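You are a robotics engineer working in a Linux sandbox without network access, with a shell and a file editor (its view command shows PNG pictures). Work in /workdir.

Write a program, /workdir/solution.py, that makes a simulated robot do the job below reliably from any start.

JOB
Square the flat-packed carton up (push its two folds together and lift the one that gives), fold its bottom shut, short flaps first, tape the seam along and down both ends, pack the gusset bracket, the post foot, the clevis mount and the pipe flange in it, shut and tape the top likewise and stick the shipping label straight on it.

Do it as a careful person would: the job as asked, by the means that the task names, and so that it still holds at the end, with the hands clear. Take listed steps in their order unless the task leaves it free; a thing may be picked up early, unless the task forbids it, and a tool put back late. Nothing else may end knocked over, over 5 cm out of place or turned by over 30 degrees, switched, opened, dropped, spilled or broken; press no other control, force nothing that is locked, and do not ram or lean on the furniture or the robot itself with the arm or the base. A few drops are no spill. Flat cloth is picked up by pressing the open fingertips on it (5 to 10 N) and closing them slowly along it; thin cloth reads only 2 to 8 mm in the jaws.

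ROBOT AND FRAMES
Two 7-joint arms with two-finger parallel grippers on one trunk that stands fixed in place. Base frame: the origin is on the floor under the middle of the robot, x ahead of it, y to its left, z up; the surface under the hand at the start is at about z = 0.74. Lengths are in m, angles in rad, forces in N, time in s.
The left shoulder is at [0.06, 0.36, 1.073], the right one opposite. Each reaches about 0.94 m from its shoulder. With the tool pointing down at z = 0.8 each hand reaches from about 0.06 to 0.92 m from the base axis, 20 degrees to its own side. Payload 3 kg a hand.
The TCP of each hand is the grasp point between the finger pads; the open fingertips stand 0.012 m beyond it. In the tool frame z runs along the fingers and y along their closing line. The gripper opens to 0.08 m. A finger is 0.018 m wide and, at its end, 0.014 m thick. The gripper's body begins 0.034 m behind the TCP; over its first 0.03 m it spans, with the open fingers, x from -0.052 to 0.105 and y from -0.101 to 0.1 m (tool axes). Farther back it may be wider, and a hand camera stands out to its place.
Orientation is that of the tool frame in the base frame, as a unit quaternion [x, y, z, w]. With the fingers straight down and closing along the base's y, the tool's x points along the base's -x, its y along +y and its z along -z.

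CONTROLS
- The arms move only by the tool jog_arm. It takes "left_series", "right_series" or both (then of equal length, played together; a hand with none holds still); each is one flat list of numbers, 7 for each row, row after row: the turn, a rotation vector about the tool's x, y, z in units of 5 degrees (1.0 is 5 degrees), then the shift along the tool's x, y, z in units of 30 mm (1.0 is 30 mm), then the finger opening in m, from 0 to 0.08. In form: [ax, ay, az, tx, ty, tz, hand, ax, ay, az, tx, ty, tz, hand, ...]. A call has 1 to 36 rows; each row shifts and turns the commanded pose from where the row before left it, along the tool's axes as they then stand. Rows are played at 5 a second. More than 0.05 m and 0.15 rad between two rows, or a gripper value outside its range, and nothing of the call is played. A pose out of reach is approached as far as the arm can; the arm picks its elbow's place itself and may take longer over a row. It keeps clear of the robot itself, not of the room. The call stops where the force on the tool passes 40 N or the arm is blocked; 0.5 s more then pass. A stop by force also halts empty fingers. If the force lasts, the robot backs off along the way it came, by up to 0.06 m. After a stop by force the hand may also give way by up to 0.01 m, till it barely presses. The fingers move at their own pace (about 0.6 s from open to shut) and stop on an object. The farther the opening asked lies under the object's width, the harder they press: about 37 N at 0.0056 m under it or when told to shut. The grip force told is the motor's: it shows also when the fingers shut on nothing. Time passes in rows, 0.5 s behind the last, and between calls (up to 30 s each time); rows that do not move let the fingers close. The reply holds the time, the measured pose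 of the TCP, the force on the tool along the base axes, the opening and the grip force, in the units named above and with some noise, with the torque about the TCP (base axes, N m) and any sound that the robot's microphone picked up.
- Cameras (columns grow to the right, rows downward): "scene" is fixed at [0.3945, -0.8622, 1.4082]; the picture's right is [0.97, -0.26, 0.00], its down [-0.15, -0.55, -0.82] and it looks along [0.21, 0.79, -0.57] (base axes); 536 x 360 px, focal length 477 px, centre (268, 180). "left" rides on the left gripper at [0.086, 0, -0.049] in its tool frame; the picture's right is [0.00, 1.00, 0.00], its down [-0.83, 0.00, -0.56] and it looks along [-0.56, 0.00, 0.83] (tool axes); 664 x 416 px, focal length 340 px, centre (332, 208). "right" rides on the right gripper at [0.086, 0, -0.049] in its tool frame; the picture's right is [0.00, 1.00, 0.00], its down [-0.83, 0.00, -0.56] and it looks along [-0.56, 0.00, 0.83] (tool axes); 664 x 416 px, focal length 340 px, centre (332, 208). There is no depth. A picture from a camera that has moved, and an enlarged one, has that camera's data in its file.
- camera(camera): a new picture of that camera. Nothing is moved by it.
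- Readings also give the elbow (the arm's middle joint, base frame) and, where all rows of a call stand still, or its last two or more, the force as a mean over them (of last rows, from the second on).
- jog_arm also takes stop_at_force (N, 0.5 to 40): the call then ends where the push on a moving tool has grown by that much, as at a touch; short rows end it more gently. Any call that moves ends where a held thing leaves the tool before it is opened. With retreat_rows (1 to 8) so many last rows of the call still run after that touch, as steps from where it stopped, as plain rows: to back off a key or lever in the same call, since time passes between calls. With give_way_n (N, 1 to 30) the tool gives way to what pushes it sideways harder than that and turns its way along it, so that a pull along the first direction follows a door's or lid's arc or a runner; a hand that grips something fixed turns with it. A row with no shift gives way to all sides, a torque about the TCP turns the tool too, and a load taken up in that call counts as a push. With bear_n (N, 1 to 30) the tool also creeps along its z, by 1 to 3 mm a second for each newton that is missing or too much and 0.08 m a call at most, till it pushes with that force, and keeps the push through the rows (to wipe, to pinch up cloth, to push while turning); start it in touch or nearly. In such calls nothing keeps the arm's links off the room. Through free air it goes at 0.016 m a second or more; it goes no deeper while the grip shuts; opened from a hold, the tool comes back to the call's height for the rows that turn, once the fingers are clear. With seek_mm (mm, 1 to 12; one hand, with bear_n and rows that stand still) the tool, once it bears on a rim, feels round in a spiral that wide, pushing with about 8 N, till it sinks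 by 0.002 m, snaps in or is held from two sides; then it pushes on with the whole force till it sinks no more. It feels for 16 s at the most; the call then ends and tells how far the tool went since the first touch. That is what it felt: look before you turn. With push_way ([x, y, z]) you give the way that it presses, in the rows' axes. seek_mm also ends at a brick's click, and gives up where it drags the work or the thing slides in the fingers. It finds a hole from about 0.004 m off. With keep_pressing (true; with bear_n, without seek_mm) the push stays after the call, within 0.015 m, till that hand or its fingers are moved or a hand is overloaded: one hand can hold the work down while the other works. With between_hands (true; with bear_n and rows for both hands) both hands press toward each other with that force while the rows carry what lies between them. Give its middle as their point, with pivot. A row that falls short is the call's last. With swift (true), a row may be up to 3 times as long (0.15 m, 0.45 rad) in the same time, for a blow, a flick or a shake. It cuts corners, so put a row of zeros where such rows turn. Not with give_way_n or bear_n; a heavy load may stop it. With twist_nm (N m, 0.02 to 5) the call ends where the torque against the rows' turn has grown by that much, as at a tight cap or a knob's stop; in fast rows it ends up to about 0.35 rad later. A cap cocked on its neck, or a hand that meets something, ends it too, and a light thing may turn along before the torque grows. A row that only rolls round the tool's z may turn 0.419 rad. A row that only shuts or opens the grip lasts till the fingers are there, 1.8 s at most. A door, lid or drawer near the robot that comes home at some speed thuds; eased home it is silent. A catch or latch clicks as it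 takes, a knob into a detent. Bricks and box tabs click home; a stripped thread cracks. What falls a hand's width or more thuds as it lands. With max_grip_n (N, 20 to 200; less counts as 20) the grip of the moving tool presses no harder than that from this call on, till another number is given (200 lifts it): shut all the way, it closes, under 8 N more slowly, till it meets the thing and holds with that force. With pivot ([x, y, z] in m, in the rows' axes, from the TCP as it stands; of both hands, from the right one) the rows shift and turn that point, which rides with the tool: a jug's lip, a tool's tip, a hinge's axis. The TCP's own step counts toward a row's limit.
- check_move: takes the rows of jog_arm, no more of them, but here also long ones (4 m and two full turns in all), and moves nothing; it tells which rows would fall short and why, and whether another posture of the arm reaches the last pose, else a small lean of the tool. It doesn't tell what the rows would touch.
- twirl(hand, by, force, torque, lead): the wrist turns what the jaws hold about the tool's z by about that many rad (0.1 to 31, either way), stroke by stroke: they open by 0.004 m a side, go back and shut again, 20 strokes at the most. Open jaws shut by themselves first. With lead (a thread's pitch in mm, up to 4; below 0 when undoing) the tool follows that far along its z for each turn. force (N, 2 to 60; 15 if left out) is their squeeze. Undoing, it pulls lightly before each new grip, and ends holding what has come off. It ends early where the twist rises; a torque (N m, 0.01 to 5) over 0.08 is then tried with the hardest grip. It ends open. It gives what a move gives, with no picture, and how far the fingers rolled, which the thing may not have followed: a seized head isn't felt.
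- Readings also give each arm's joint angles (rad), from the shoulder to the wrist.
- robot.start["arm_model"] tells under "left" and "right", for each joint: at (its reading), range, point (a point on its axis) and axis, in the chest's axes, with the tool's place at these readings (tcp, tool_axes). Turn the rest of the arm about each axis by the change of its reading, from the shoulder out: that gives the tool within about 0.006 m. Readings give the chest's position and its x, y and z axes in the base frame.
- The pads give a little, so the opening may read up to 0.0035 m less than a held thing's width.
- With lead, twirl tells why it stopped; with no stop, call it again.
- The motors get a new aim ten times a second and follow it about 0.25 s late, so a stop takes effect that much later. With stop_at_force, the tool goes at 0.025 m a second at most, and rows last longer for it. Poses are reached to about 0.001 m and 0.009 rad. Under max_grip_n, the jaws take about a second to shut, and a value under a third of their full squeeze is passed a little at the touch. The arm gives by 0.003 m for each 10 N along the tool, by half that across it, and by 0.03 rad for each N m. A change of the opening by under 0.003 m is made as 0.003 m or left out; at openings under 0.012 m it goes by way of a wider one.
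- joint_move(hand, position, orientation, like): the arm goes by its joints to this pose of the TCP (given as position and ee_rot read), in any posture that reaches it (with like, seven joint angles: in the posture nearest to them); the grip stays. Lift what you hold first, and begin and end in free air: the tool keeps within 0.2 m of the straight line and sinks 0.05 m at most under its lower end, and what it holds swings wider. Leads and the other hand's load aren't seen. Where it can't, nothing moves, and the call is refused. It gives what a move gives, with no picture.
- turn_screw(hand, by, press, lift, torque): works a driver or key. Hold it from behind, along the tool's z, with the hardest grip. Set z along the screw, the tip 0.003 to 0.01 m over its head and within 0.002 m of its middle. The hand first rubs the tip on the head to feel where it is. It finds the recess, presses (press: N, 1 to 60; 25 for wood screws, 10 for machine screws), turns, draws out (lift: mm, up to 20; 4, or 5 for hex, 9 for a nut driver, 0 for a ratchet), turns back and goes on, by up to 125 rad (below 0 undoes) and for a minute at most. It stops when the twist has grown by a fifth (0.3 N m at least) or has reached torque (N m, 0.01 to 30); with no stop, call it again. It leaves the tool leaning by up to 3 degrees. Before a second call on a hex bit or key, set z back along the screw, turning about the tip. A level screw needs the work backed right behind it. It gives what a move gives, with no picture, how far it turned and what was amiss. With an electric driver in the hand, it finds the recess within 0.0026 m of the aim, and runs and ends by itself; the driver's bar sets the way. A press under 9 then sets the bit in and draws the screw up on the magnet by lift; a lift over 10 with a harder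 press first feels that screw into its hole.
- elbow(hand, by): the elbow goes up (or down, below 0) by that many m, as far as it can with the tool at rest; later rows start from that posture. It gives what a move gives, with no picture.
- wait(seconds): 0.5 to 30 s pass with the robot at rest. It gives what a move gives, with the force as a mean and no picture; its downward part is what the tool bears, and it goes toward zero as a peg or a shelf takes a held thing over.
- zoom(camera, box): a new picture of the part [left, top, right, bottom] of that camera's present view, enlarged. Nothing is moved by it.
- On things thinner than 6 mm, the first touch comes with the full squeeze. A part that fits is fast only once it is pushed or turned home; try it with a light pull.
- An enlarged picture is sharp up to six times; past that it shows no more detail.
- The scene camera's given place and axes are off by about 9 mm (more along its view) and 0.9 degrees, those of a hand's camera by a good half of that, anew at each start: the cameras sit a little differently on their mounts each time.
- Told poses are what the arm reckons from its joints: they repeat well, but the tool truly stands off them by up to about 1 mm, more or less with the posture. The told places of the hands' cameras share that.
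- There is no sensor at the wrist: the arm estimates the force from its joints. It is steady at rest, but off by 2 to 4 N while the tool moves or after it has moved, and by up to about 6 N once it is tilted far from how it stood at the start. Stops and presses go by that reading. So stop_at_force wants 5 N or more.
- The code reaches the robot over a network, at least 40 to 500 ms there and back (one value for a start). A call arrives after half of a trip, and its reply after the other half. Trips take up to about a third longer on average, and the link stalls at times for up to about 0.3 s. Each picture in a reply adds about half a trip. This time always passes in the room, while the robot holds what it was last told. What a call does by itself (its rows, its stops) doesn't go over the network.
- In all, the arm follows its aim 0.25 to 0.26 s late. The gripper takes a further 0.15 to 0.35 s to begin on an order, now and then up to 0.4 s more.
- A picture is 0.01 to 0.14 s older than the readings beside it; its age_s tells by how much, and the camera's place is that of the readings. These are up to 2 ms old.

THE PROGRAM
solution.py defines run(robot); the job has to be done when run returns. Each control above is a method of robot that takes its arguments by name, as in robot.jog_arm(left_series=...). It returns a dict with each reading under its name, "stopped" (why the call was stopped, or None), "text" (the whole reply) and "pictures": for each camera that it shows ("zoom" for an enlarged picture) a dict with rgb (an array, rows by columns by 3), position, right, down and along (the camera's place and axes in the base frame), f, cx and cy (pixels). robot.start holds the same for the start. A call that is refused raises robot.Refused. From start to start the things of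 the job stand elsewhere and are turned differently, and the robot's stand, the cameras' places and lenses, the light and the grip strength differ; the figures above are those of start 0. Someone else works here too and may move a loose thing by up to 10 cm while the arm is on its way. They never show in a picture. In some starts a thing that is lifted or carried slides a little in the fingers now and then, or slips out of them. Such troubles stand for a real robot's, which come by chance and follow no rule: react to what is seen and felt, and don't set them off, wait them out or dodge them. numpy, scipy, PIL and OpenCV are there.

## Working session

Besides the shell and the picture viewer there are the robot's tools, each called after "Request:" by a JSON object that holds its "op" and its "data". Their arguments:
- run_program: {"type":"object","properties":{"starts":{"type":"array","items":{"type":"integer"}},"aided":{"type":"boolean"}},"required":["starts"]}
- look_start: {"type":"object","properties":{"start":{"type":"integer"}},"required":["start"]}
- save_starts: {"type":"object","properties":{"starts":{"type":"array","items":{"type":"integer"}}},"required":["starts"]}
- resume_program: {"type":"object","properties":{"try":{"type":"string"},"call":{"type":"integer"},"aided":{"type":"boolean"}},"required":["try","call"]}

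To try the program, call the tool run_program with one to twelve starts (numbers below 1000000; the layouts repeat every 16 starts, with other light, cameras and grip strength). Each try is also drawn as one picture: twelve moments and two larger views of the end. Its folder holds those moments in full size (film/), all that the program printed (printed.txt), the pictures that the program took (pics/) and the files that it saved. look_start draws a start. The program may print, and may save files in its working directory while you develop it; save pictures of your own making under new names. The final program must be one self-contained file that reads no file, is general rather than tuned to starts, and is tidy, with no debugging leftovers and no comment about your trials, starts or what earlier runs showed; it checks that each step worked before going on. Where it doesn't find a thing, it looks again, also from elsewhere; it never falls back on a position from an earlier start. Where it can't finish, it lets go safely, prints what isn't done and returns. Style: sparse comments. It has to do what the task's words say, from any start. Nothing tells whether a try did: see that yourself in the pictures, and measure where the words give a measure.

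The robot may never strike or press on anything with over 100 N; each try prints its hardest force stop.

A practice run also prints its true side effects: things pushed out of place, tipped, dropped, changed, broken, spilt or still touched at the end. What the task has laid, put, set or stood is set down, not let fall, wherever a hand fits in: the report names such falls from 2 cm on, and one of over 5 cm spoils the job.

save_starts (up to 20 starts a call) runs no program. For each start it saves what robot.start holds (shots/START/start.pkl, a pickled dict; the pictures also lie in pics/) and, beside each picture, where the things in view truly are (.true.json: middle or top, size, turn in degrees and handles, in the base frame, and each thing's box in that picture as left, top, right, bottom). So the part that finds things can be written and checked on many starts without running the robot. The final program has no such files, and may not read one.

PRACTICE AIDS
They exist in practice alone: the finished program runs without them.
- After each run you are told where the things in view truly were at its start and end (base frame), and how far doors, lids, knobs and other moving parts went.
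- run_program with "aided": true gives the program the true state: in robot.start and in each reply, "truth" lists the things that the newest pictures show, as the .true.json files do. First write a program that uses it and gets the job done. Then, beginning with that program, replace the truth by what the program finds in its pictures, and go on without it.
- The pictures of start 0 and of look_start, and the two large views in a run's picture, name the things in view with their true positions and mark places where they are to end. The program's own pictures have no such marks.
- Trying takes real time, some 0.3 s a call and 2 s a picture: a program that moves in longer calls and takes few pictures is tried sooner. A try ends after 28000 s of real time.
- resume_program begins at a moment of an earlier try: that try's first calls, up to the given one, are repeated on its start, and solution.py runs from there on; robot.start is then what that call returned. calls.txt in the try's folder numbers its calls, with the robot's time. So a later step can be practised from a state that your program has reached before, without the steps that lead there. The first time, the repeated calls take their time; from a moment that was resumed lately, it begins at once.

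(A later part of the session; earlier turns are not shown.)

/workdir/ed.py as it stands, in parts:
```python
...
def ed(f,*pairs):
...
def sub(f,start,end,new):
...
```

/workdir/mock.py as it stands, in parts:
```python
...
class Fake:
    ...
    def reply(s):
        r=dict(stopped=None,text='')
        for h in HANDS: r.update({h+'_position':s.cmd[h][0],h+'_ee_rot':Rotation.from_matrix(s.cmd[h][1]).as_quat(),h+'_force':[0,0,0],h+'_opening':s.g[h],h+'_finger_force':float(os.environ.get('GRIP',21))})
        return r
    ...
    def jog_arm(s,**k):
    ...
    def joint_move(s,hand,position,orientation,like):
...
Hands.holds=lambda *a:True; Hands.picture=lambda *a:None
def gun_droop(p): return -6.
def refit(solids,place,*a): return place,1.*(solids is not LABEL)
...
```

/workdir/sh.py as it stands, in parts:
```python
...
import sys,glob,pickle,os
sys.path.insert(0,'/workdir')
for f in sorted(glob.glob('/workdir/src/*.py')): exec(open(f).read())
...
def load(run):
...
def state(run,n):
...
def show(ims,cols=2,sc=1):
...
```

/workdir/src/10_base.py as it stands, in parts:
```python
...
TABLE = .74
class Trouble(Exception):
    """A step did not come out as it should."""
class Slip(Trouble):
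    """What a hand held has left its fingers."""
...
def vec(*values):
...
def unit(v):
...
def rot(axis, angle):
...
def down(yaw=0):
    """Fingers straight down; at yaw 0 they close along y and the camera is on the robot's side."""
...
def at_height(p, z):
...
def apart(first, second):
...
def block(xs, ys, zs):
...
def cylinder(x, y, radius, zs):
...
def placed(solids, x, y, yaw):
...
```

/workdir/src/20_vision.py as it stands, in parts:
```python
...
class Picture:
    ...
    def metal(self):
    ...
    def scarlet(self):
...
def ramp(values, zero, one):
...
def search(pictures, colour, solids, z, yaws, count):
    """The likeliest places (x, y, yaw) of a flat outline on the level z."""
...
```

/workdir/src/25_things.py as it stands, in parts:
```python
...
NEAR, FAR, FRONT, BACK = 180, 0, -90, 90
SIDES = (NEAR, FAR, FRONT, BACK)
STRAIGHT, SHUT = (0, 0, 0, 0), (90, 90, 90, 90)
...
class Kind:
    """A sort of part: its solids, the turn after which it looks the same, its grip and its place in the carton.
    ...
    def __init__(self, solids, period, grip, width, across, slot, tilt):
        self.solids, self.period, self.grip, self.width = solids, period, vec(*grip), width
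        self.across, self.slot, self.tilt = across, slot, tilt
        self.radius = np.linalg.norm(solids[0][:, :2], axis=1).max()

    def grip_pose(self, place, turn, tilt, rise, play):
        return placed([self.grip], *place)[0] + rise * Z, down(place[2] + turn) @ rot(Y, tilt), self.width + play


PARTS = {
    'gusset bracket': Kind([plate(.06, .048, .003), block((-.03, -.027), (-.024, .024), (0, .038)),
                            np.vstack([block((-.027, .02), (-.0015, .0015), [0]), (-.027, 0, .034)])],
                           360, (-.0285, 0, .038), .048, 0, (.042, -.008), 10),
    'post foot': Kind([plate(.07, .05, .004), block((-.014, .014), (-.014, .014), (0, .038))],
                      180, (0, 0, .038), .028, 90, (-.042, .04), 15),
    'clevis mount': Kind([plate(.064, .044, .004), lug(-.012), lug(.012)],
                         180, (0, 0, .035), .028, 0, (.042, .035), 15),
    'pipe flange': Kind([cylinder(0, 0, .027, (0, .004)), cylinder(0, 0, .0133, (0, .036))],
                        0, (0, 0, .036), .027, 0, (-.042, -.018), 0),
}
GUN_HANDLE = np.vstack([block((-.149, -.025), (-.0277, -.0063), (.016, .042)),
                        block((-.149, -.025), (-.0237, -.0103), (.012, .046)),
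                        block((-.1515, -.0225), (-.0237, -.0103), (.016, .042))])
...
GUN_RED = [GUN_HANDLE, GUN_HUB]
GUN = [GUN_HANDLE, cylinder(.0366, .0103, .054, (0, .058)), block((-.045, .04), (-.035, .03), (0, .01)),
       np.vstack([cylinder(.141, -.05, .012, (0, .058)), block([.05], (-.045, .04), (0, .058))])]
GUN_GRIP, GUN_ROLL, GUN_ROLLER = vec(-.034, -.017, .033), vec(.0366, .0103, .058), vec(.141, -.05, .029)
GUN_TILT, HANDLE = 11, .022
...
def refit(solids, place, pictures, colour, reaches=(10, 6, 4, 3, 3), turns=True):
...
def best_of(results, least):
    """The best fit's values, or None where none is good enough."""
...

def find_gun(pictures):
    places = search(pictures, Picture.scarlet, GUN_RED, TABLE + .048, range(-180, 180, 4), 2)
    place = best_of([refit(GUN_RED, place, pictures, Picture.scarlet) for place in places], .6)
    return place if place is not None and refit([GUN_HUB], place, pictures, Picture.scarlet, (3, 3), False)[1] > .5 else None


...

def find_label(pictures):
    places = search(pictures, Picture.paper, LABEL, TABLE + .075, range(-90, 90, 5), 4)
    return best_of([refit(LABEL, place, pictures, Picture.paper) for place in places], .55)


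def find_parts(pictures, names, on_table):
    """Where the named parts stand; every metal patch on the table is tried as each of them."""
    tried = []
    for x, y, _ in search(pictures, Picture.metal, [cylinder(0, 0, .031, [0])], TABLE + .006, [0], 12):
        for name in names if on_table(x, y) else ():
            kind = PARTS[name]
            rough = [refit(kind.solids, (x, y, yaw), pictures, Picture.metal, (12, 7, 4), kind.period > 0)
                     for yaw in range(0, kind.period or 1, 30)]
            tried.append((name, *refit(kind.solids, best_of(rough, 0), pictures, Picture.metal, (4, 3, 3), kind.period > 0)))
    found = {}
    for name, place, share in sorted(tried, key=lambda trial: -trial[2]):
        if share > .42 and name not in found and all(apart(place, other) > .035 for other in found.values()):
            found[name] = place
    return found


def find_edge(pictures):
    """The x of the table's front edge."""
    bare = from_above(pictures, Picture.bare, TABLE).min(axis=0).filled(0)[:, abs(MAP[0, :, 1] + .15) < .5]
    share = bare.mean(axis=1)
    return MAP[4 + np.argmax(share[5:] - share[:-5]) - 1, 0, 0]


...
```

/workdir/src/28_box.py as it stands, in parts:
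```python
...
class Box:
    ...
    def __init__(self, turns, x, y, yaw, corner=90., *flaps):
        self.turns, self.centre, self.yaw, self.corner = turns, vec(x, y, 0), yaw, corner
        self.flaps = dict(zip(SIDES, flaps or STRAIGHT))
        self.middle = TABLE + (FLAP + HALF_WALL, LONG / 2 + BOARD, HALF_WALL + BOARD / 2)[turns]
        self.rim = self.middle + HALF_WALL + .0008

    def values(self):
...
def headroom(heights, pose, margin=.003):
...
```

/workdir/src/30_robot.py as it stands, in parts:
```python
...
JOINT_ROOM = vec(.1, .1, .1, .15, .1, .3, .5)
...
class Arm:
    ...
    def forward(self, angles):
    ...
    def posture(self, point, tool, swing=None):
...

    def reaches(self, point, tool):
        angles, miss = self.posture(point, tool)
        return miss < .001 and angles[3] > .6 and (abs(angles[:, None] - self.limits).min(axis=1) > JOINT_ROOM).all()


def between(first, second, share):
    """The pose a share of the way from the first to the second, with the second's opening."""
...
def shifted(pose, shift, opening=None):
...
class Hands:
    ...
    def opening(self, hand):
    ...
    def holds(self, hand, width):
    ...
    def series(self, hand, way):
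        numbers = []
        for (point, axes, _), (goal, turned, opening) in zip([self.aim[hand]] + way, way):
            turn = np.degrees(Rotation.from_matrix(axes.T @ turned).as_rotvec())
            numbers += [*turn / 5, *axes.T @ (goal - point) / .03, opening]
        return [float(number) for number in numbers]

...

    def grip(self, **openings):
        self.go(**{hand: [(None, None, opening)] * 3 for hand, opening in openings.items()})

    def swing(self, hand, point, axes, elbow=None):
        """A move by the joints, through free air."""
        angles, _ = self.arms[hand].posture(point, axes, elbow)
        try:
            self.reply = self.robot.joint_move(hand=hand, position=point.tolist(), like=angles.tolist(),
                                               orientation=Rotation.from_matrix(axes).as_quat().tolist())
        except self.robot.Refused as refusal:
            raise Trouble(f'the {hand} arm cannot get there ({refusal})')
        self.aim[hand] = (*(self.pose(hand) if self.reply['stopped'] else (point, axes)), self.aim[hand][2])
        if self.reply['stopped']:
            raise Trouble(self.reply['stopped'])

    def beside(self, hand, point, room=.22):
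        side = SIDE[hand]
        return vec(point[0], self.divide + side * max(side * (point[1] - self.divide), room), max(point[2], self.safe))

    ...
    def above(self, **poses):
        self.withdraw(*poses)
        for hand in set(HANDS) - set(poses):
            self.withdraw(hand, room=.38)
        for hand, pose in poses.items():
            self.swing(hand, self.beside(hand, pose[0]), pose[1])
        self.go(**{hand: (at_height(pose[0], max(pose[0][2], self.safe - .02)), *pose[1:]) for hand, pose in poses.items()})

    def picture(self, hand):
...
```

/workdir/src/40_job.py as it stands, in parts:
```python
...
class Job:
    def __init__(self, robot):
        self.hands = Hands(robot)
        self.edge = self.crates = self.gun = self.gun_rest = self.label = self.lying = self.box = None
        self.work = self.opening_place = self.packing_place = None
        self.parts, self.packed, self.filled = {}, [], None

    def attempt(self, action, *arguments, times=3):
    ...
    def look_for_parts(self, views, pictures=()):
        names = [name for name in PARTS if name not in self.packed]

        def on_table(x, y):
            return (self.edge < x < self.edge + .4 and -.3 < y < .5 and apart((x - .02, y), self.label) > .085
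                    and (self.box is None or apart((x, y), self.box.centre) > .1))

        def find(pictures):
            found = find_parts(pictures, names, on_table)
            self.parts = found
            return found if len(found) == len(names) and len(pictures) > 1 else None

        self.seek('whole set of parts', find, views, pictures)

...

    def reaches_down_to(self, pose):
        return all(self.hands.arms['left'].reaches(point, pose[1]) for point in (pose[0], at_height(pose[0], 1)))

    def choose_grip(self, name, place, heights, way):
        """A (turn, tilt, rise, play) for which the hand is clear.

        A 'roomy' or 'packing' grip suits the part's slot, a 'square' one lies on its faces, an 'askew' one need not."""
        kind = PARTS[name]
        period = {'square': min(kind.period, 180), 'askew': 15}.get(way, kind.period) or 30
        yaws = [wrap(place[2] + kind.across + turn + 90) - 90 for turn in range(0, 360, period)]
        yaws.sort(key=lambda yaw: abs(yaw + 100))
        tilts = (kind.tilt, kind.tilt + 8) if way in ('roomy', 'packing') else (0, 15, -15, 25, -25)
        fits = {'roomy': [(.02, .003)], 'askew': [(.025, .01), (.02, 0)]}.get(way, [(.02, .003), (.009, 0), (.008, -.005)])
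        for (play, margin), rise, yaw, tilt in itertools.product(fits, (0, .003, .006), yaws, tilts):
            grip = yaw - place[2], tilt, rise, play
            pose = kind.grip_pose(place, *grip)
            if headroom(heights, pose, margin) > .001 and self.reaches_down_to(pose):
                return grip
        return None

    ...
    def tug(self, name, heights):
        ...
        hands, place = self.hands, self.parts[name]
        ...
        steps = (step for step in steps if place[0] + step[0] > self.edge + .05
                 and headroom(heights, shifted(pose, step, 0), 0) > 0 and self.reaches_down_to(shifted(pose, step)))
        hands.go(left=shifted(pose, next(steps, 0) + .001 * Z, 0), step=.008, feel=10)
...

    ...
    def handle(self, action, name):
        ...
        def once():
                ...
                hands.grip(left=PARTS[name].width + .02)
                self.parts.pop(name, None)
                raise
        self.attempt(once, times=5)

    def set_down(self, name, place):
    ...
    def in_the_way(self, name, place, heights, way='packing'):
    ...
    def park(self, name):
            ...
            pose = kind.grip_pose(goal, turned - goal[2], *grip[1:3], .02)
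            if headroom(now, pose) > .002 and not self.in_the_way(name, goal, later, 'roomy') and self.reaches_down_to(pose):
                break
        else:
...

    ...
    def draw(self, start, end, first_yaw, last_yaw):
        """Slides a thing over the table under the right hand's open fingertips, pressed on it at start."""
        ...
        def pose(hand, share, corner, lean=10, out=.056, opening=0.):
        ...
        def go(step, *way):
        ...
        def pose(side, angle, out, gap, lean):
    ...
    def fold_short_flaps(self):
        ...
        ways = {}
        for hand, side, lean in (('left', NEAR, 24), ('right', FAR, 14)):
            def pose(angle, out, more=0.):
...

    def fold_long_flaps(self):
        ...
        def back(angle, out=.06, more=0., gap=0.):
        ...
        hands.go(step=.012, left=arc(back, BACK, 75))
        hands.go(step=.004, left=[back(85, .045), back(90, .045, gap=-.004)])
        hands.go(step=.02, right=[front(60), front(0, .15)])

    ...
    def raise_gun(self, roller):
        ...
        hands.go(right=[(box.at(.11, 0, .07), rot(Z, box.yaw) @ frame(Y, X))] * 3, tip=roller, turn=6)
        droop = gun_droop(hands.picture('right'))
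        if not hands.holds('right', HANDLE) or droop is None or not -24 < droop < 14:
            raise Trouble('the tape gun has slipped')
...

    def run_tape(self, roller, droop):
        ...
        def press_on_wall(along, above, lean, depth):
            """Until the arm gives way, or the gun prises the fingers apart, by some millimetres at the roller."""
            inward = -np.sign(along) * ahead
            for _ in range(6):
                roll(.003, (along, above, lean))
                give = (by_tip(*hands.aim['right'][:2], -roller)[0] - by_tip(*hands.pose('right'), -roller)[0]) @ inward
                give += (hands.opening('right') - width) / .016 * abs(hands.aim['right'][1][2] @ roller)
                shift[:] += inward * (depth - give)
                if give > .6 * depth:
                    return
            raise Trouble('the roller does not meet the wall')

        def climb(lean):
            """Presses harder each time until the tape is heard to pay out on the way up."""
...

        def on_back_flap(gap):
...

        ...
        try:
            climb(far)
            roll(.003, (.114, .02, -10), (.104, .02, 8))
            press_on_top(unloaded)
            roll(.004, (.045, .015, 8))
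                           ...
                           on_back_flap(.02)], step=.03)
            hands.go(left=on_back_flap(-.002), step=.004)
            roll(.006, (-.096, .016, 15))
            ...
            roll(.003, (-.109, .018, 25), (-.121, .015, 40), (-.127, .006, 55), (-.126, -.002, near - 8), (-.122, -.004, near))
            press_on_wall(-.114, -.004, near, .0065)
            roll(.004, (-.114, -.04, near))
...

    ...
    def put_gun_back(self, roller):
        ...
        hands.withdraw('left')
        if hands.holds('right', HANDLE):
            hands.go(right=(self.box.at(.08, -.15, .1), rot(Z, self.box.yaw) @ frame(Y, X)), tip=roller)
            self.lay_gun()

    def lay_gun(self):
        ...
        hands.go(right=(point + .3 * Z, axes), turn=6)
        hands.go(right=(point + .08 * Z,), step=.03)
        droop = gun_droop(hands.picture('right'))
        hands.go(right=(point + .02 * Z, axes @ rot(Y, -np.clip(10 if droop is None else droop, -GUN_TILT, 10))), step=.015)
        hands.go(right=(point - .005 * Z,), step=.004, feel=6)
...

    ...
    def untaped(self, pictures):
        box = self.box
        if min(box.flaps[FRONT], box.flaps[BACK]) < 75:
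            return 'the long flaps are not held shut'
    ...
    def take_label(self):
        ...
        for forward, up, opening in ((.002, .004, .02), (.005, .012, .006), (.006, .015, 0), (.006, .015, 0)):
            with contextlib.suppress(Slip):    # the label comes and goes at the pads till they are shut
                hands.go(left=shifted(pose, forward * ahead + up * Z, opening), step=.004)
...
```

```bash
cd /workdir && cat ed.py
cat > tmp/e.py <<'E'
import sys; sys.path.insert(0,'/workdir'); from ed import *
ed('30','''    def reaches(self, point, tool):
        angles, miss = self.posture(point, tool)
        return miss < .001 and angles[3] > .6 and (abs(angles[:, None] - self.limits).min(axis=1) > JOINT_ROOM).all()
''','''    def reaches(self, point, tool, wrist=None):
        """Whether the pose is reached with ease and, if wrist is given, with the last joint wound about that far."""
        angles, miss = self.posture(point, tool)
        return (miss < .001 and angles[3] > .6 and (abs(angles[:, None] - self.limits).min(axis=1) > JOINT_ROOM).all()
                and (wrist is None or abs(np.degrees(angles[6]) - wrist) < 100))

    def within_reach(self, point, tool):
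        """The point, or one nearer to the shoulder where the arm would fall short of it."""
        for _ in range(8):
            if self.posture(point, tool)[1] < .001:
                break
            point = point + .02 * unit(at_height(self.points[0] - point, 0))
        return point
''',
'''opening]
        return [float''','''min(opening, .08)]
        return [float''',
'''            self.swing(hand, self.beside(hand, pose[0]), pose[1])''','''            self.swing(hand, self.arms[hand].within_reach(self.beside(hand, pose[0]), pose[1]), pose[1])''')
sub('30','    def swing(self','    def beside(','''    def by_joints(self, hand, point, axes, angles):
        """Gives False, and moves nothing, where no way is found."""
        try:
            self.reply = self.robot.joint_move(hand=hand, position=point.tolist(), like=angles.tolist(),
                                               orientation=Rotation.from_matrix(axes).as_quat().tolist())
        except self.robot.Refused:
            return False
        self.aim[hand] = (*(self.pose(hand) if self.reply['stopped'] else (point, axes)), self.aim[hand][2])
        if self.reply['stopped']:
            raise Trouble(self.reply['stopped'])
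        return True

    def swing(self, hand, point, axes, elbow=None):
        """A move by the joints through free air, if need be by way of postures in between."""
        arm, start = self.arms[hand], vec(*self.reply[hand + '_joint angles'])
        angles, miss = arm.posture(point, axes, elbow)
        for share in (.25, .5, .75, None):
            if self.by_joints(hand, point, axes, angles):
                return
            if share is None or miss > .003:
                raise Trouble(f'the {hand} arm finds no way')
            midway = start + (angles - start) * share
            tcp, tool = arm.forward(midway)[:2]
            self.by_joints(hand, at_height(tcp, max(tcp[2], self.safe + .03)), tool, midway)

    def raise_elbow(self, hand):
        """Brings an elbow that has sunk outward back up, which keeps the wrist from stretching."""
        arm = self.arms[hand]
        rise = arm.forward(arm.posture(*self.pose(hand))[0])[2][3, 2] - self.reply[hand + '_elbow'][2]
        if rise > .015:
            with contextlib.suppress(self.robot.Refused):
                self.reply = self.robot.elbow(hand=hand, by=float(rise))

''')
ed('28','self.flaps = dict(zip(SIDES, flaps or STRAIGHT))','self.flaps = dict(zip(SIDES, np.clip(flaps or STRAIGHT, -85, 95)))')
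ed('25','''        self.radius = np.linalg.norm(solids[0][:, :2], axis=1).max()
''','''        self.radius = np.linalg.norm(np.vstack(solids)[:, :2], axis=1).max()
''','''down(place[2] + turn) @ rot(Y, tilt), self.width + play
''','''down(place[2] + turn) @ rot(Y, tilt), self.width + play

    def tumbled(self):
        """The sorts that the part makes when it rests on a side or on its head, gripped by its plate's edges."""
        corners = np.vstack(self.solids) - .009 * Z
        for axis, across in ((Y, 0), (X, 90))[:2 if self.period else 1]:
            heights = [-np.min(corners @ rot(axis, angle)[2]) for angle in range(360)]
            for angle in range(30, 330 if self.period == 360 else 181):
                if heights[angle] == min(heights[angle - 10:angle + 10]):
                    solids = [solid @ rot(axis, angle).T for solid in self.solids]
                    low, high = np.vstack(solids).min(axis=0), np.vstack(solids).max(axis=0)
                    solids = [solid - at_height((low + high) / 2, low[2]) for solid in solids]
                    base = solids[0]
                    grip = .6 * base.mean(axis=0) + .4 * base[base[:, 2] > base[:, 2].max() - .005].mean(axis=0)
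                    yield Kind(solids, 180, grip, np.ptp(base @ axis), across, (self.slot[0], .8 * self.slot[1]), self.tilt)
''')
sub('25','def find_parts(','def find_edge(','''def find_parts(pictures, kinds, on_table):
    """As which of its kinds each named part stands, and where; every metal patch on the table is tried as each."""
    tried = []
    for x, y, _ in search(pictures, Picture.metal, [cylinder(0, 0, .031, [0])], TABLE + .006, [0], 12):
        for name, kind in kinds if on_table(x, y) else ():
            rough = [refit(kind.solids, (x, y, yaw), pictures, Picture.metal, (12, 7, 4), kind.period > 0)
                     for yaw in range(0, (kind.period or 1) if kind is PARTS[name] else 360, 30)]
            place, share = refit(kind.solids, best_of(rough, 0), pictures, Picture.metal, (4, 3, 3), kind.period > 0)
            tried.append((share if kind is PARTS[name] else share - .08, name, kind, place))
    found = {}
    for share, name, kind, place in sorted(tried, key=lambda trial: -trial[0]):
        if share > .42 and name not in found and all(apart(place, other) > .035 for _, other in found.values()):
            found[name] = kind, place
    return found


''')
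E
python3 tmp/e.py && grep -n "PARTS\[" src/40_job.py && cat > tmp/q.py <<'E'
exec(open('/workdir/sh.py').read())
import time
for n,k in PARTS.items():
    for t in k.tumbled(): V=np.vstack(t.solids); print(n,t.across,(np.ptp(V,axis=0)*1000).round(),(t.grip*1000).round(),round(t.width,3))
S=load('076_start41'); k=[n for n in S if n>400][:8]
for n in k: t=S[n]['T'].get('clevis mount'); print(n,S[n]['where'][:2],t and (t['centre'],t['yaw'],t['tilt']))
P=[S[n]['get']() for n in k if S[n]['where'][0]=='seek'][:4]
K=[('clevis mount',x) for x in [PARTS['clevis mount'],*PARTS['clevis mount'].tumbled()]]+[('pipe flange',PARTS['pipe flange'])]
for m in (2,3,4):
    t=time.time(); f=find_parts(P[:m],K,lambda x,y:.45<x<.85 and -.05<y<.5); print(m,time.time()-t,{n:(v[1].round(3),v[0].across,v[0].width,refit(v[0].solids,v[1],P[:m],Picture.metal,(3,3))[1]) for n,v in f.items()})
ims=[]
for p in P:
    im=p.rgb.copy()
    for n,(kd,pl) in f.items(): im=draw(p,placed(kd.solids,*pl),im=im)
    ims.append(im)
show(ims,2,.8)
E
python3 tmp/q.py
```

```text
"""ed(file, old, new, ...) : checked replacements in src"""
import glob
def ed(f,*pairs):
    f=glob.glob('/workdir/src/%s*'%f)[0] if f.isdigit() else '/workdir/'+f; s=open(f).read()
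    for a,b in zip(pairs[::2],pairs[1::2]):
        if s.count(a)!=1: print('!! count',s.count(a),a[:70]); continue
        s=s.replace(a,b)
    open(f,'w').write(s)
def sub(f,start,end,new):
    f=glob.glob('/workdir/src/%s*'%f)[0]; s=open(f).read(); a=s.index(start); b=s.index(end,a+1) if end else len(s); open(f,'w').write(s[:a]+new+s[b:])
144:                  for solid in placed(PARTS[name].solids, *place)]
157:        kind = PARTS[name]
171:        hands, kind = self.hands, PARTS[name]
189:        if not hands.holds('left', PARTS[name].width) or hands.pose('left')[0][2] > pose[0][2] + .005:
217:        if not hands.holds('left', PARTS[name].width):
233:                if hands.aim['left'][2] == 0 and hands.holds('left', PARTS[name].width):
235:                hands.grip(left=PARTS[name].width + .02)
241:        hands, kind = self.hands, PARTS[name]
269:        kind, place = PARTS[name], self.parts[name]
729:        hands, kind = self.hands, PARTS[name]
gusset bracket 0 [71. 48. 34.] [ 1.  0. 23.] 0.048
gusset bracket 0 [38. 48. 60.] [17.  0. 42.] 0.048
gusset bracket 90 [60. 38. 48.] [ 0. 18. 33.] 0.06
gusset bracket 90 [60. 48. 38.] [ 0.  0. 36.] 0.06
gusset bracket 90 [60. 38. 48.] [  0. -17.  33.] 0.06
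post foot 0 [58. 50. 62.] [-2.  0. 42.] 0.05
post foot 0 [70. 50. 38.] [ 0.  0. 36.] 0.05
post foot 90 [70. 48. 49.] [ 0. 12. 34.] 0.07
post foot 90 [70. 50. 38.] [ 0.  0. 36.] 0.07
clevis mount 0 [52. 44. 54.] [ 2.  0. 37.] 0.044
clevis mount 90 [64. 45. 44.] [ 0. 14. 30.] 0.064
clevis mount 90 [64. 44. 38.] [ 0.  0. 36.] 0.064
pipe flange 0 [49. 54. 51.] [-8. -0. 35.] 0.054
pipe flange 0 [54. 54. 36.] [ 0. -0. 34.] 0.054
405 ['metal_inside', 'has_come_in'] ([0.598, 0.022, 0.758], 112.0, 103)
409 ['seek', 'look_for_parts'] ([0.598, 0.022, 0.758], 112.0, 103)
412 ['seek', 'look_for_parts'] ([0.598, 0.022, 0.758], 112.0, 103)
415 ['seek', 'look_for_parts'] ([0.598, 0.022, 0.758], 112.0, 103)
418 ['seek', 'look_for_parts'] ([0.598, 0.022, 0.758], 112.0, 103)
421 ['metal_inside', 'has_come_in'] ([0.598, 0.022, 0.758], 112.0, 103)
425 ['seek', 'look_for_parts'] ([0.598, 0.022, 0.758], 112.0, 103)
428 ['seek', 'look_for_parts'] ([0.598, 0.022, 0.758], 112.0, 103)
2 4.454516172409058 {'pipe flange': (array([0.648, 0.166, 0.   ]), 0, 0.027, np.float64(0.8615384615384616)), 'clevis mount': (array([  0.598,   0.019, 114.023]), 90, np.float64(0.064), np.float64(0.5540540540540541))}
3 6.43064546585083 {'pipe flange': (array([0.648, 0.166, 0.   ]), 0, 0.027, np.float64(0.8877551020408163))}
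4 6.4167914390563965 {'pipe flange': (array([0.648, 0.165, 0.   ]), 0, 0.027, np.float64(0.8888888888888888)), 'clevis mount': (array([  0.598,   0.02 , 111.623]), 90, np.float64(0.064), np.float64(0.6148648648648649))}
```

View /workdir/tmp/a.png

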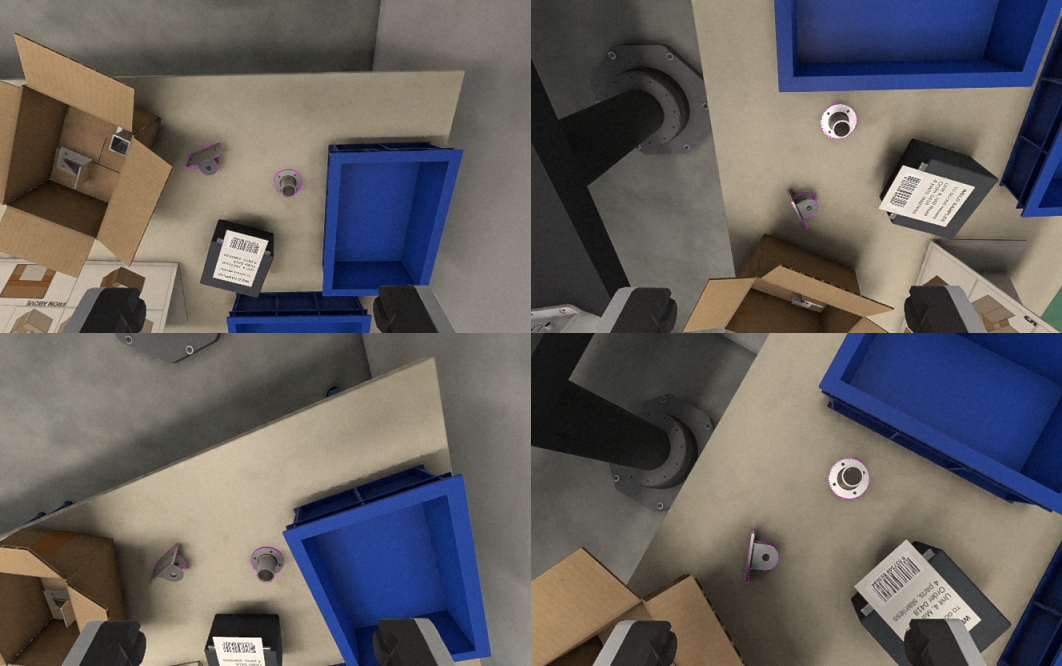

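```bash
cd /workdir && cat > tmp/q.py <<'E'
exec(open('/workdir/sh.py').read())
import time
def steel(s):
    table=cv2.morphologyEx(s.light,cv2.MORPH_CLOSE,np.ones((61,61)))
    return np.maximum(s.metal(), ramp(table-s.light,.15,.6)*ramp(s.warm,.25,.1)*ramp(s.warm,-.7,-.5))
S=load('076_start41'); P=[S[n]['get']() for n in (409,412,415,418)]
T=list(PARTS['clevis mount'].tumbled())[1]
for c in (Picture.metal,steel):
    print([round(refit(T.solids,(.598,.02,112),[p],c,(4,3,3))[1],2) for p in P],refit(T.solids,(.598,.02,112),P,c,(4,3,3)),refit(PARTS['pipe flange'].solids,(.648,.165,0),P,c,(4,3,3),False))
    print([p.round(3) for p in search(P[:3], c, [cylinder(0, 0, .031, [0])], TABLE + .006, [0], 12)])
show([P[0].metal(),steel(P[0]),P[2].metal(),steel(P[2])],2,.7)
E
python3 tmp/q.py
```

```text
[np.float64(0.43), np.float64(0.72), np.float64(0.17), np.float64(0.86)] (array([  0.59829849,   0.01999197, 111.62321326]), np.float64(0.6148648648648649)) (array([0.6481904 , 0.16549186, 0.        ]), np.float64(0.8905109489051095))
[array([0.65 , 0.165, 0.   ]), array([ 0.368, -0.222,  0.   ]), array([0.782, 0.105, 0.   ]), array([0.392, 0.492, 0.   ]), array([0.275, 0.291, 0.   ]), array([0.974, 0.519, 0.   ]), array([0.758, 0.51 , 0.   ]), array([0.59 , 0.009, 0.   ]), array([ 0.602, -0.24 ,  0.   ]), array([0.881, 0.003, 0.   ]), array([0.764, 0.042, 0.   ])]
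[np.float64(0.72), np.float64(0.55), np.float64(0.44), np.float64(0.53)] (array([  0.59808706,   0.02032115, 111.84115279]), np.float64(0.6148648648648649)) (array([0.64760899, 0.1660038 , 0.        ]), np.float64(0.9492753623188406))
[array([0.647, 0.165, 0.   ]), array([0.593, 0.018, 0.   ]), array([ 0.368, -0.222,  0.   ]), array([0.392, 0.492, 0.   ]), array([0.275, 0.291, 0.   ]), array([0.974, 0.519, 0.   ]), array([0.758, 0.51 , 0.   ]), array([ 0.569, -0.048,  0.   ]), array([ 0.602, -0.24 ,  0.   ])]
```

View /workdir/tmp/a.png

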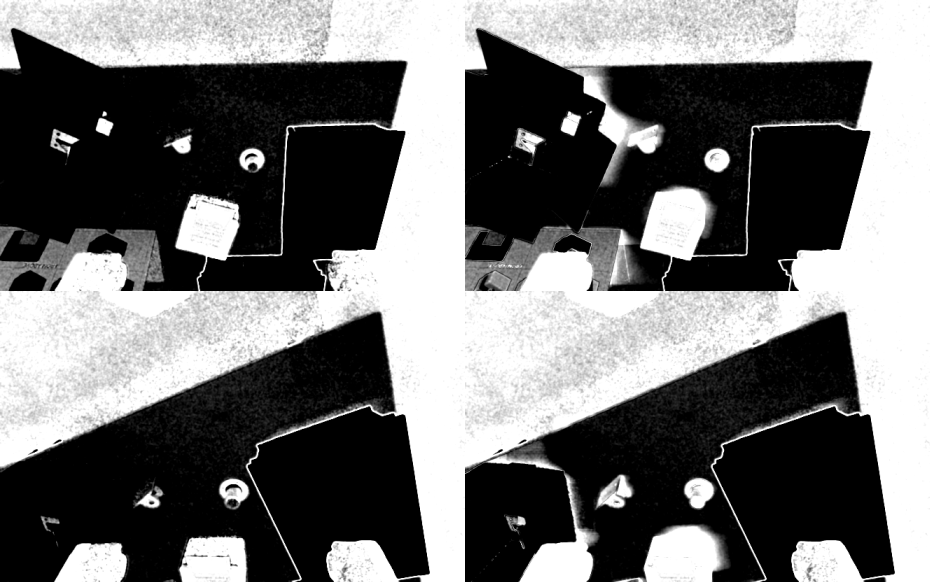

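```bash
cd /workdir && cat > tmp/e.py <<'E'
import sys; sys.path.insert(0,'/workdir'); from ed import *
sub('25','def find_parts(','def find_edge(','''def find_parts(pictures, kinds, on_table):
    """As which of its kinds each named part stands, and where; every metal patch on the table is tried as each."""
    tried = []
    for x, y, _ in search(pictures, Picture.metal, [cylinder(0, 0, .031, [0])], TABLE + .006, [0], 12):
        for name, kind in kinds if on_table(x, y) else ():
            upright = kind is PARTS[name]
            yaws, reaches = (kind.period or 1, (12, 7, 4)) if upright else (360, (18, 12, 7, 4))
            rough = [refit(kind.solids, (x, y, yaw), pictures, Picture.metal, reaches, kind.period > 0)
                     for yaw in range(0, yaws, 30)]
            place, share = refit(kind.solids, best_of(rough, 0), pictures, Picture.metal, (4, 3, 3), kind.period > 0)
            if share > .42:
                tried.append((share + .08 * upright, name, kind, place))
    found = {}
    for _, name, kind, place in sorted(tried, key=lambda trial: -trial[0]):
        if name not in found and all(apart(place, other) > .035 for _, other in found.values()):
            found[name] = kind, place
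    return found


''')
s=open('/workdir/src/40_job.py').read()
s=s.replace('PARTS[name]','self.kinds[name]'); open('/workdir/src/40_job.py','w').write(s)
ed('40','''        self.parts, self.packed, self.filled = {}, [], None
''','''        self.parts, self.kinds, self.upset = {}, dict(PARTS), set()
        self.packed, self.filled = [], None
''','''        names = [name for name in PARTS if name not in self.packed]
''','''        names = [name for name in PARTS if name not in self.packed]
        kinds = [(name, kind) for name in names for kind in (PARTS[name], *(PARTS[name].tumbled() if name in self.upset else ()))]
''','''            found = find_parts(pictures, names, on_table)
            self.parts = found
            return found if len(found) == len(names) and len(pictures) > 1 else None
''','''            self.parts = {}
            for name, (kind, place) in find_parts(pictures, kinds, on_table).items():
                self.kinds[name], self.parts[name] = kind, place
            return self.parts if len(self.parts) == len(names) and len(pictures) > 1 else None
''','''    def reaches_down_to(self, pose):
        return all(self.hands.arms['left'].reaches(point, pose[1]) for point in (pose[0], at_height(pose[0], 1)))
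''','''    def reaches_down_to(self, pose, yaw):
        return all(self.hands.arms['left'].reaches(point, pose[1], yaw) for point in (pose[0], at_height(pose[0], 1)))
''','''> .001 and self.reaches_down_to(pose):''','''> .001 and self.reaches_down_to(pose, yaw):''',
'''and headroom(heights, shifted(pose, step, 0), 0) > 0 and self.reaches_down_to(shifted(pose, step)))''',
'''and headroom(heights, shifted(pose, step, 0), 0) > 0 and self.reaches_down_to(shifted(pose, step), place[2] + grip[0]))''',
'''            if headroom(now, pose) > .002 and not self.in_the_way(name, goal, later, 'roomy') and self.reaches_down_to(pose):
''','''            if (headroom(now, pose) > .002 and not self.in_the_way(name, goal, later, 'roomy')
                    and self.reaches_down_to(pose, turned)):
''','''                self.parts.pop(name, None)
                raise
''','''                self.parts.pop(name, None)
                self.upset.add(name)
                raise
''','''('right', FAR, 14)):''','''('right', FAR, 9)):''','''back(90, .045, gap=-.004)''','''back(90, .045, gap=-.005)''',
'''on_back_flap(-.002)''','''on_back_flap(-.0032)''',
'''        droop = gun_droop(hands.picture('right'))
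        if not hands.holds''','''        hands.raise_elbow('right')
        droop = gun_droop(hands.picture('right'))
        if not hands.holds''',
'''            inward = -np.sign(along) * ahead
            for _ in range(6):
''','''            inward = -np.sign(along) * ahead
            for _ in range(4):
''','''                give += (hands.opening('right') - width) / .016 * abs(hands.aim['right'][1][2] @ roller)
                shift[:] += inward * (depth - give)
                if give > .6 * depth:
                    return
            raise Trouble('the roller does not meet the wall')
''','''                give += np.clip((hands.opening('right') - width) / .016 * abs(hands.aim['right'][1][2] @ roller), 0, depth)
                shift[:] += inward * (depth - give)
                if give > .6 * depth:
                    return
''','''        try:
            climb(far)
''','''        try:
            if handle_end_held(hands.picture('right')):
                raise Trouble('the tape gun has slid down in the fingers')
            climb(far)
''','''press_on_wall(-.114, -.004, near, .0065)''','''press_on_wall(-.114, -.004, near, .005)''',
'''        if hands.holds('right', HANDLE):
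            hands.go(right=(self.box''','''        if hands.holds('right', HANDLE):
            hands.raise_elbow('right')
            hands.go(right=(self.box''',
'''        hands.go(right=(point + .08 * Z,), step=.03)
        droop = gun_droop(hands.picture('right'))
''','''        if handle_end_held(hands.picture('right')):
            point = point + .11 * axes @ X
        hands.go(right=[(point + .3 * Z,), (point + .08 * Z,)], step=.03)
        droop = gun_droop(hands.picture('right'))
''','''if min(box.flaps[FRONT], box.flaps[BACK]) < 75:''','''if min(box.flaps[FRONT], box.flaps[BACK]) < 50:''',
'''            with contextlib.suppress(Slip):    # the label comes and goes at the pads till they are shut''',
'''            with contextlib.suppress(Trouble):    # the label comes and goes at the pads, and tugs, till they are shut''')
ed('25','''def find_label(''','''def handle_end_held(picture):
    """Whether the gun has slid so far that its handle no longer runs out under the camera."""
    return picture.scarlet()[50:200, 310:355].mean() < .2


def find_label(''')
E
python3 tmp/e.py; grep -n "Slip" src/*.py; cat > tmp/q.py <<'E'
exec(open('/workdir/sh.py').read())
S=load('076_start41'); P=[S[n]['get']() for n in (409,412,415,418)]
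K=[('clevis mount',x) for x in [PARTS['clevis mount'],*PARTS['clevis mount'].tumbled()]]+[('pipe flange',PARTS['pipe flange'])]
for m in ((0,1),(0,1,2),(0,2),(1,3),(0,1,2,3)):
    f=find_parts([P[i] for i in m],K,lambda x,y:.45<x<.72 and -.05<y<.5); print(m,{n:(v[1].round(3),v[0].across) for n,v in f.items()})
v=[]
for d in sorted(glob.glob('/workdir/runs/076*')):
    v+=[round(float(s['get']().scarlet()[50:200,310:355].mean()),2) for s in load(d.split('/')[-1]).values() if s['where'][0] in('raise_gun','lay_gun')]
print(sorted(v)[:8])
E
python3 tmp/q.py; sed -i "s/\.replace('if give > .6 \* depth:','shift\[:\]=0\\\\n                if 1:')/.replace('if give > .6 * depth:','shift[:]=0\\\\n                if 1:')/; s/^def gun_droop(p): return -6\./def gun_droop(p): return -6.\ndef handle_end_held(p): return False\nHands.raise_elbow=lambda *a:None/; s/h+'_opening':s.g\[h\]/h+'_joint angles':s.q[h],h+'_opening':s.g[h]/" mock.py; time python3 mock.py
```

```text
src/10_base.py:20:class Slip(Trouble):
src/30_robot.py:137:            raise Slip('what was held has left the fingers')
(0, 1) {'pipe flange': (array([0.648, 0.166, 0.   ]), 0), 'clevis mount': (array([  0.597,   0.019, 113.981]), 90)}
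(0, 1, 2) {'pipe flange': (array([0.648, 0.166, 0.   ]), 0), 'clevis mount': (array([  0.598,   0.02 , 114.087]), 90)}
(0, 2) {'pipe flange': (array([0.648, 0.166, 0.   ]), 0)}
(1, 3) {'pipe flange': (array([0.648, 0.166, 0.   ]), 0), 'clevis mount': (array([  0.598,   0.02 , 111.575]), 90)}
(0, 1, 2, 3) {'pipe flange': (array([0.648, 0.165, 0.   ]), 0), 'clevis mount': (array([  0.598,   0.02 , 111.621]), 90)}
[0.0, 0.97, 1.0, 1.0, 1.0, 1.0, 1.0, 1.0]
0 t987 work[ 0.58 -0.18] moved clev(0.46 0.05)>(0.45 0.08) guss(0.48 -0.09)>(0.46 0.27)
   set_down l-crate 1, quarter_turn1 l-feeder -7
1 t935 work[ 0.57 -0.16] moved 
   close_on2 l-crate 2, close_on2 l-feeder 3
2 t1001 work[ 0.63 -0.15] moved post(0.64 0.14)>(0.64 0.14) clev(0.77 0.07)>(0.77 0.08) guss(0.66 0.04)>(0.59 0.21)
   
3 t1008 work[ 0.6  -0.18] moved post(0.53 0.08)>(0.55 0.09) clev(0.70 0.04)>(0.69 0.08) guss(0.56 -0.01)>(0.63 0.14)
   close_on l-feeder -13, set_down l-feeder -5, close_on2 l-feeder 0
4 t984 work[ 0.58 -0.18] moved guss(0.53 0.03)>(0.55 0.18) clev(0.63 -0.03)>(0.49 0.24)
   close_on l-feeder 0
5 t982 work[ 0.57 -0.18] moved clev(0.68 0.21)>(0.50 0.14) guss(0.49 0.01)>(0.44 0.20)
   close_on l-crate 2, close_on l-feeder -13
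6 t981 work[ 0.6  -0.18] moved clev(0.68 -0.03)>(0.61 0.09) guss(0.57 -0.10)>(0.57 0.22)
   close_on l-feeder 2, quarter_turn1 l-feeder 1
7 t983 work[ 0.63 -0.15] moved guss(0.59 0.07)>(0.59 0.27) clev(0.72 0.07)>(0.60 0.34)
   set_down l-crate 1
8 t983 work[ 0.59 -0.18] moved guss(0.57 0.01)>(0.54 0.06) clev(0.67 -0.03)>(0.76 0.14)
   unfold r-gun -12, close_on2 l-crate 3
9 t979 work[ 0.59 -0.18] moved clev(0.64 0.04)>(0.65 0.09) guss(0.53 0.01)>(0.51 0.04)
   close_on l-feeder 2, set_down l-feeder -5, raise_gun0 r-crate -47, lay_gun0 r-crate -65, close_on2 l-feeder 0, raise_gun2 r-crate -47, lay_gun2 r-crate -65
10 t981 work[ 0.58 -0.18] moved guss(0.52 0.03)>(0.50 0.04) clev(0.64 0.02)>(0.58 0.09)
   
11 t977 work[ 0.59 -0.18] moved guss(0.64 0.06)>(0.65 0.10) pipe(0.54 0.02)>(0.52 0.06)
   take_gun0 r-crate 1, lay_gun0 r-crate -1, close_on2 l-crate 0, take_gun2 r-crate 1, run_tape2 r-poster 14, lay_gun2 r-crate -1
12 t954 work[ 0.57 -0.14] moved guss(0.54 0.11)>(0.53 0.15)
   close_on2 l-feeder 1
13 t981 work[ 0.57 -0.18] moved guss(0.52 0.06)>(0.45 0.09) clev(0.64 0.05)>(0.61 0.10)
   close_on l-feeder 0, run_tape2 r-poster 7
14 t981 work[ 0.57 -0.18] moved guss(0.39 0.06)>(0.40 0.09) clev(0.52 0.04)>(0.48 0.09)
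   run_tape0 r-poster 3, close_on2 l-crate -7, close_on2 l-feeder 1, run_tape2 r-poster -9
15 t983 work[ 0.57 -0.18] moved clev(0.57 0.08)>(0.51 0.22) guss(0.49 0.03)>(0.44 0.27)
   close_on l-feeder 2, set_down l-crate -6, close_on2 l-crate 0
real	1m16.059s
user	2m27.880s
sys	0m0.615s
```

```bash
cd /workdir && tail -8 runs/054_start12/log.txt | cut -c1-200; ls runs/054_start12/film | tail -3; cat > tmp/q.py <<'E'
exec(open('/workdir/sh.py').read())
S=load('054_start12'); k=[n for n in S if n>180]; 
for n in k[:8]: t=S[n]['T'].get('red tape gun'); print(n,S[n]['cam'],S[n]['where'][:2],t and (t['centre'],t['yaw'],t['tilt']))
show([S[n]['pic']['rgb'] for n in k if n>187][:4],2,.8)
E
python3 tmp/q.py
```

```text
218 t413 look_at_box 0 [ 0.5769 -0.1391] [-28  89  90  90  90  90] [0.22] | C[ 0.585 -0.061  0.866] y10 t90 bB:47 bw:93 fB:46 lB:89 lw:87 rB:89 rw:87 
218 t413 shut_and_tape
234 t452 !! follow_box the carton is not where it was
234 t452 follow_box 0 [ 0.5769 -0.1391] [-28  89  90  90  90  90] [0.05] | C[ 0.584 -0.065  0.866] y11 t90 bB:47 bw:93 fB:62 ft:2 lB:89 lw:87 rB:89 
234 t452 !! shut_and_tape the carton is not where it was
242 t460 !! look_at_box the carton is not clearly seen
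242 t460 look_at_box 0 [ 0.5769 -0.1391] [-28  89  90  90  90  90] [0.18] | C[ 0.583 -0.062  0.866] y10 t90 bB:47 bw:92 fB:46 lB:89 lw:88 rB:89 rw:88 
242 t460 STOPPED the carton is not clearly seen
09_321s.png
10_378s.png
11_463s.png
181 right ['shut_and_tape', 'attempt'] ([0.562, -0.439, 0.769], 16.0, 0)
184 right ['raise_gun', 'shut_and_tape'] ([0.763, -0.237, 1.121], 153.0, 90)
190 right ['side_view', 'side_views'] None
193 left ['side_view', 'side_views'] None
194 right ['side_views', 'look_at_box'] None
210 right ['side_view', 'shut_and_tape'] ([0.491, -0.184, 0.767], -37.0, 176)
214 right ['side_view', 'side_views'] None
217 left ['side_view', 'side_views'] None
```

View /workdir/tmp/a.png

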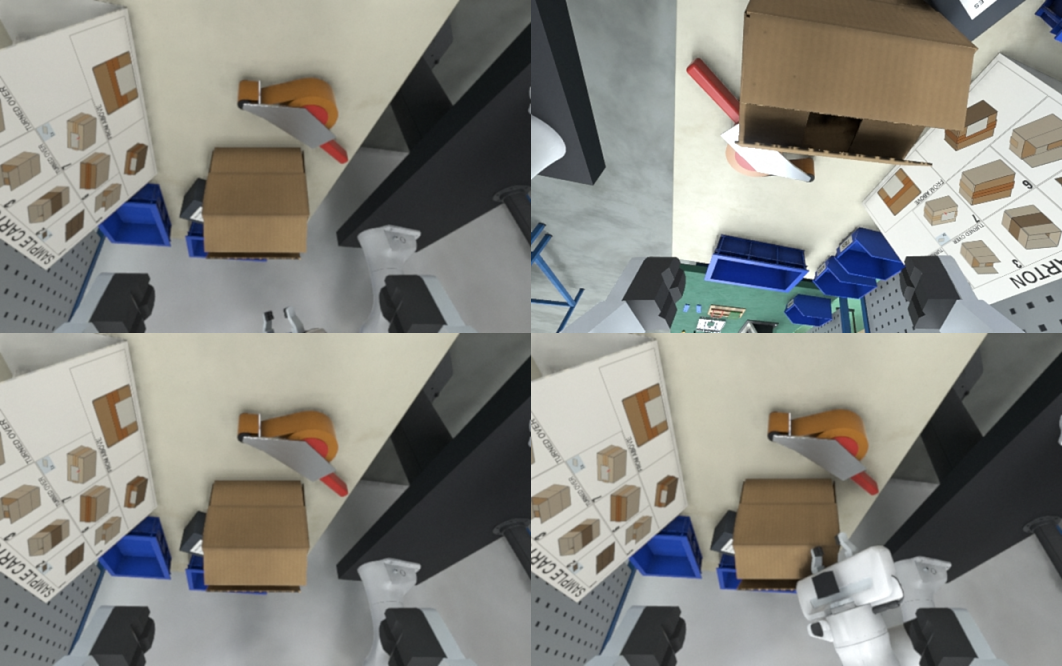

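```bash
cd /workdir && cat > tmp/e.py <<'E'
import sys; sys.path.insert(0,'/workdir'); from ed import *
ed('10','''class Slip(Trouble):
    """What a hand held has left its fingers."""


''','')
ed('30',"raise Slip(","raise Trouble(",
'''    def grip(self, **openings):
''','''    def limit_grip(self, hand, force):
        series = self.series(hand, [self.aim[hand]])
        self.reply = self.robot.jog_arm(**{hand + '_series': series}, max_grip_n=force)

    def grip(self, **openings):
''')
ed('25','''GUN = [GUN_HANDLE, cylinder(.0366, .0103, .054, (0, .058)), block((-.045, .04), (-.035, .03), (0, .01)),
       np.vstack([cylinder(.141, -.05, .012, (0, .058)), block([.05], (-.045, .04), (0, .058))])]
''','''OVERTURNED_RED = [solid * (1, -1, 1) for solid in GUN_RED]
''')
sub('25','def find_gun(','def gun_droop(','''def find_gun(pictures, red=GUN_RED):
    """The gun lies on its plate with its whole hub in view or, overturned, with the plate across the hub."""
    places = search(pictures, Picture.scarlet, red, TABLE + .048, range(-180, 180, 4), 2)
    place = best_of([refit(red, place, pictures, Picture.scarlet) for place in places], .6 if red is GUN_RED else .45)
    if place is None:
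        return None
    hub = refit(red[1:], place, pictures, Picture.scarlet, (3, 3), False)[1]
    return place if hub > (.5 if red is GUN_RED else .15) else None


''')
E
python3 tmp/e.py; sed -i 's/^FOOT=/GUN=[GUN_HANDLE,cylinder(.0366,.0103,.054,(0,.058)),block((-.045,.04),(-.035,.03),(0,.01)),np.vstack([cylinder(.141,-.05,.012,(0,.058)),block([.05],(-.045,.04),(0,.058))])]\nFOOT=/' mock.py; cat > tmp/q.py <<'E'
exec(open('/workdir/sh.py').read())
S=load('054_start12'); 
for n in (190,193,210,214):
    P=[S[n]['get']()]
    for red in (GUN_RED,OVERTURNED_RED):
        pl=search(P, Picture.scarlet, red, TABLE + .048, range(-180, 180, 4), 2)
        print(n,[(np.round(r[0],3),round(r[1],2),round(refit(red[1:], r[0], P, Picture.scarlet, (3, 3), False)[1],2)) for r in [refit(red,p,P,Picture.scarlet) for p in pl]])
j=state('076_start44',477); arm=j.hands.arms['right']
for x,y in ((.42,-.44),(.62,-.5),(.65,-.55)):
  print([ (yaw,arm.posture(vec(x,y,.78),down(yaw))[0][6].round(1)) for yaw in (90,0,-90,-150,-180,-210,180)])
E
python3 tmp/q.py
```

```text
190 [(array([  0.482,  -0.181, -54.429]), np.float64(0.27), np.float64(0.32)), (array([  0.438,  -0.162, 123.572]), np.float64(0.13), np.float64(0.1))]
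190 [(array([  0.487,  -0.176, -32.82 ]), np.float64(0.32), np.float64(0.32)), (array([  0.454,  -0.143, 133.454]), np.float64(0.14), np.float64(0.14))]
193 [(array([  0.514,  -0.155, -39.521]), np.float64(0.27), np.float64(0.0)), (array([  0.338,  -0.054, 140.5  ]), np.float64(0.17), np.float64(0.0))]
193 [(array([  0.493,  -0.181, -39.527]), np.float64(0.32), np.float64(0.19)), (array([  0.365,  -0.026, 136.47 ]), np.float64(0.16), np.float64(0.0))]
210 [(array([  0.482,  -0.181, -54.286]), np.float64(0.24), np.float64(0.32)), (array([  0.454,  -0.142, 102.808]), np.float64(0.13), np.float64(0.14))]
210 [(array([  0.487,  -0.176, -32.82 ]), np.float64(0.31), np.float64(0.29)), (array([  0.459,  -0.149, 133.511]), np.float64(0.16), np.float64(0.25))]
214 [(array([  0.483,  -0.181, -54.394]), np.float64(0.27), np.float64(0.32)), (array([  0.436,  -0.163, 126.934]), np.float64(0.14), np.float64(0.14))]
214 [(array([  0.487,  -0.176, -32.9  ]), np.float64(0.32), np.float64(0.32)), (array([  0.461,  -0.149, 133.403]), np.float64(0.17), np.float64(0.25))]
[(90, np.float64(-0.9)), (0, np.float64(0.7)), (-90, np.float64(2.1)), (-150, np.float64(-3.0)), (-180, np.float64(-2.5)), (-210, np.float64(-2.0)), (180, np.float64(-2.5))]
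[(90, np.float64(-1.3)), (0, np.float64(0.3)), (-90, np.float64(1.8)), (-150, np.float64(-3.4)), (-180, np.float64(-2.9)), (-210, np.float64(-2.4)), (180, np.float64(-2.9))]
[(90, np.float64(-1.4)), (0, np.float64(0.1)), (-90, np.float64(1.7)), (-150, np.float64(-3.5)), (-180, np.float64(-3.0)), (-210, np.float64(-2.5)), (180, np.float64(-3.0))]
```

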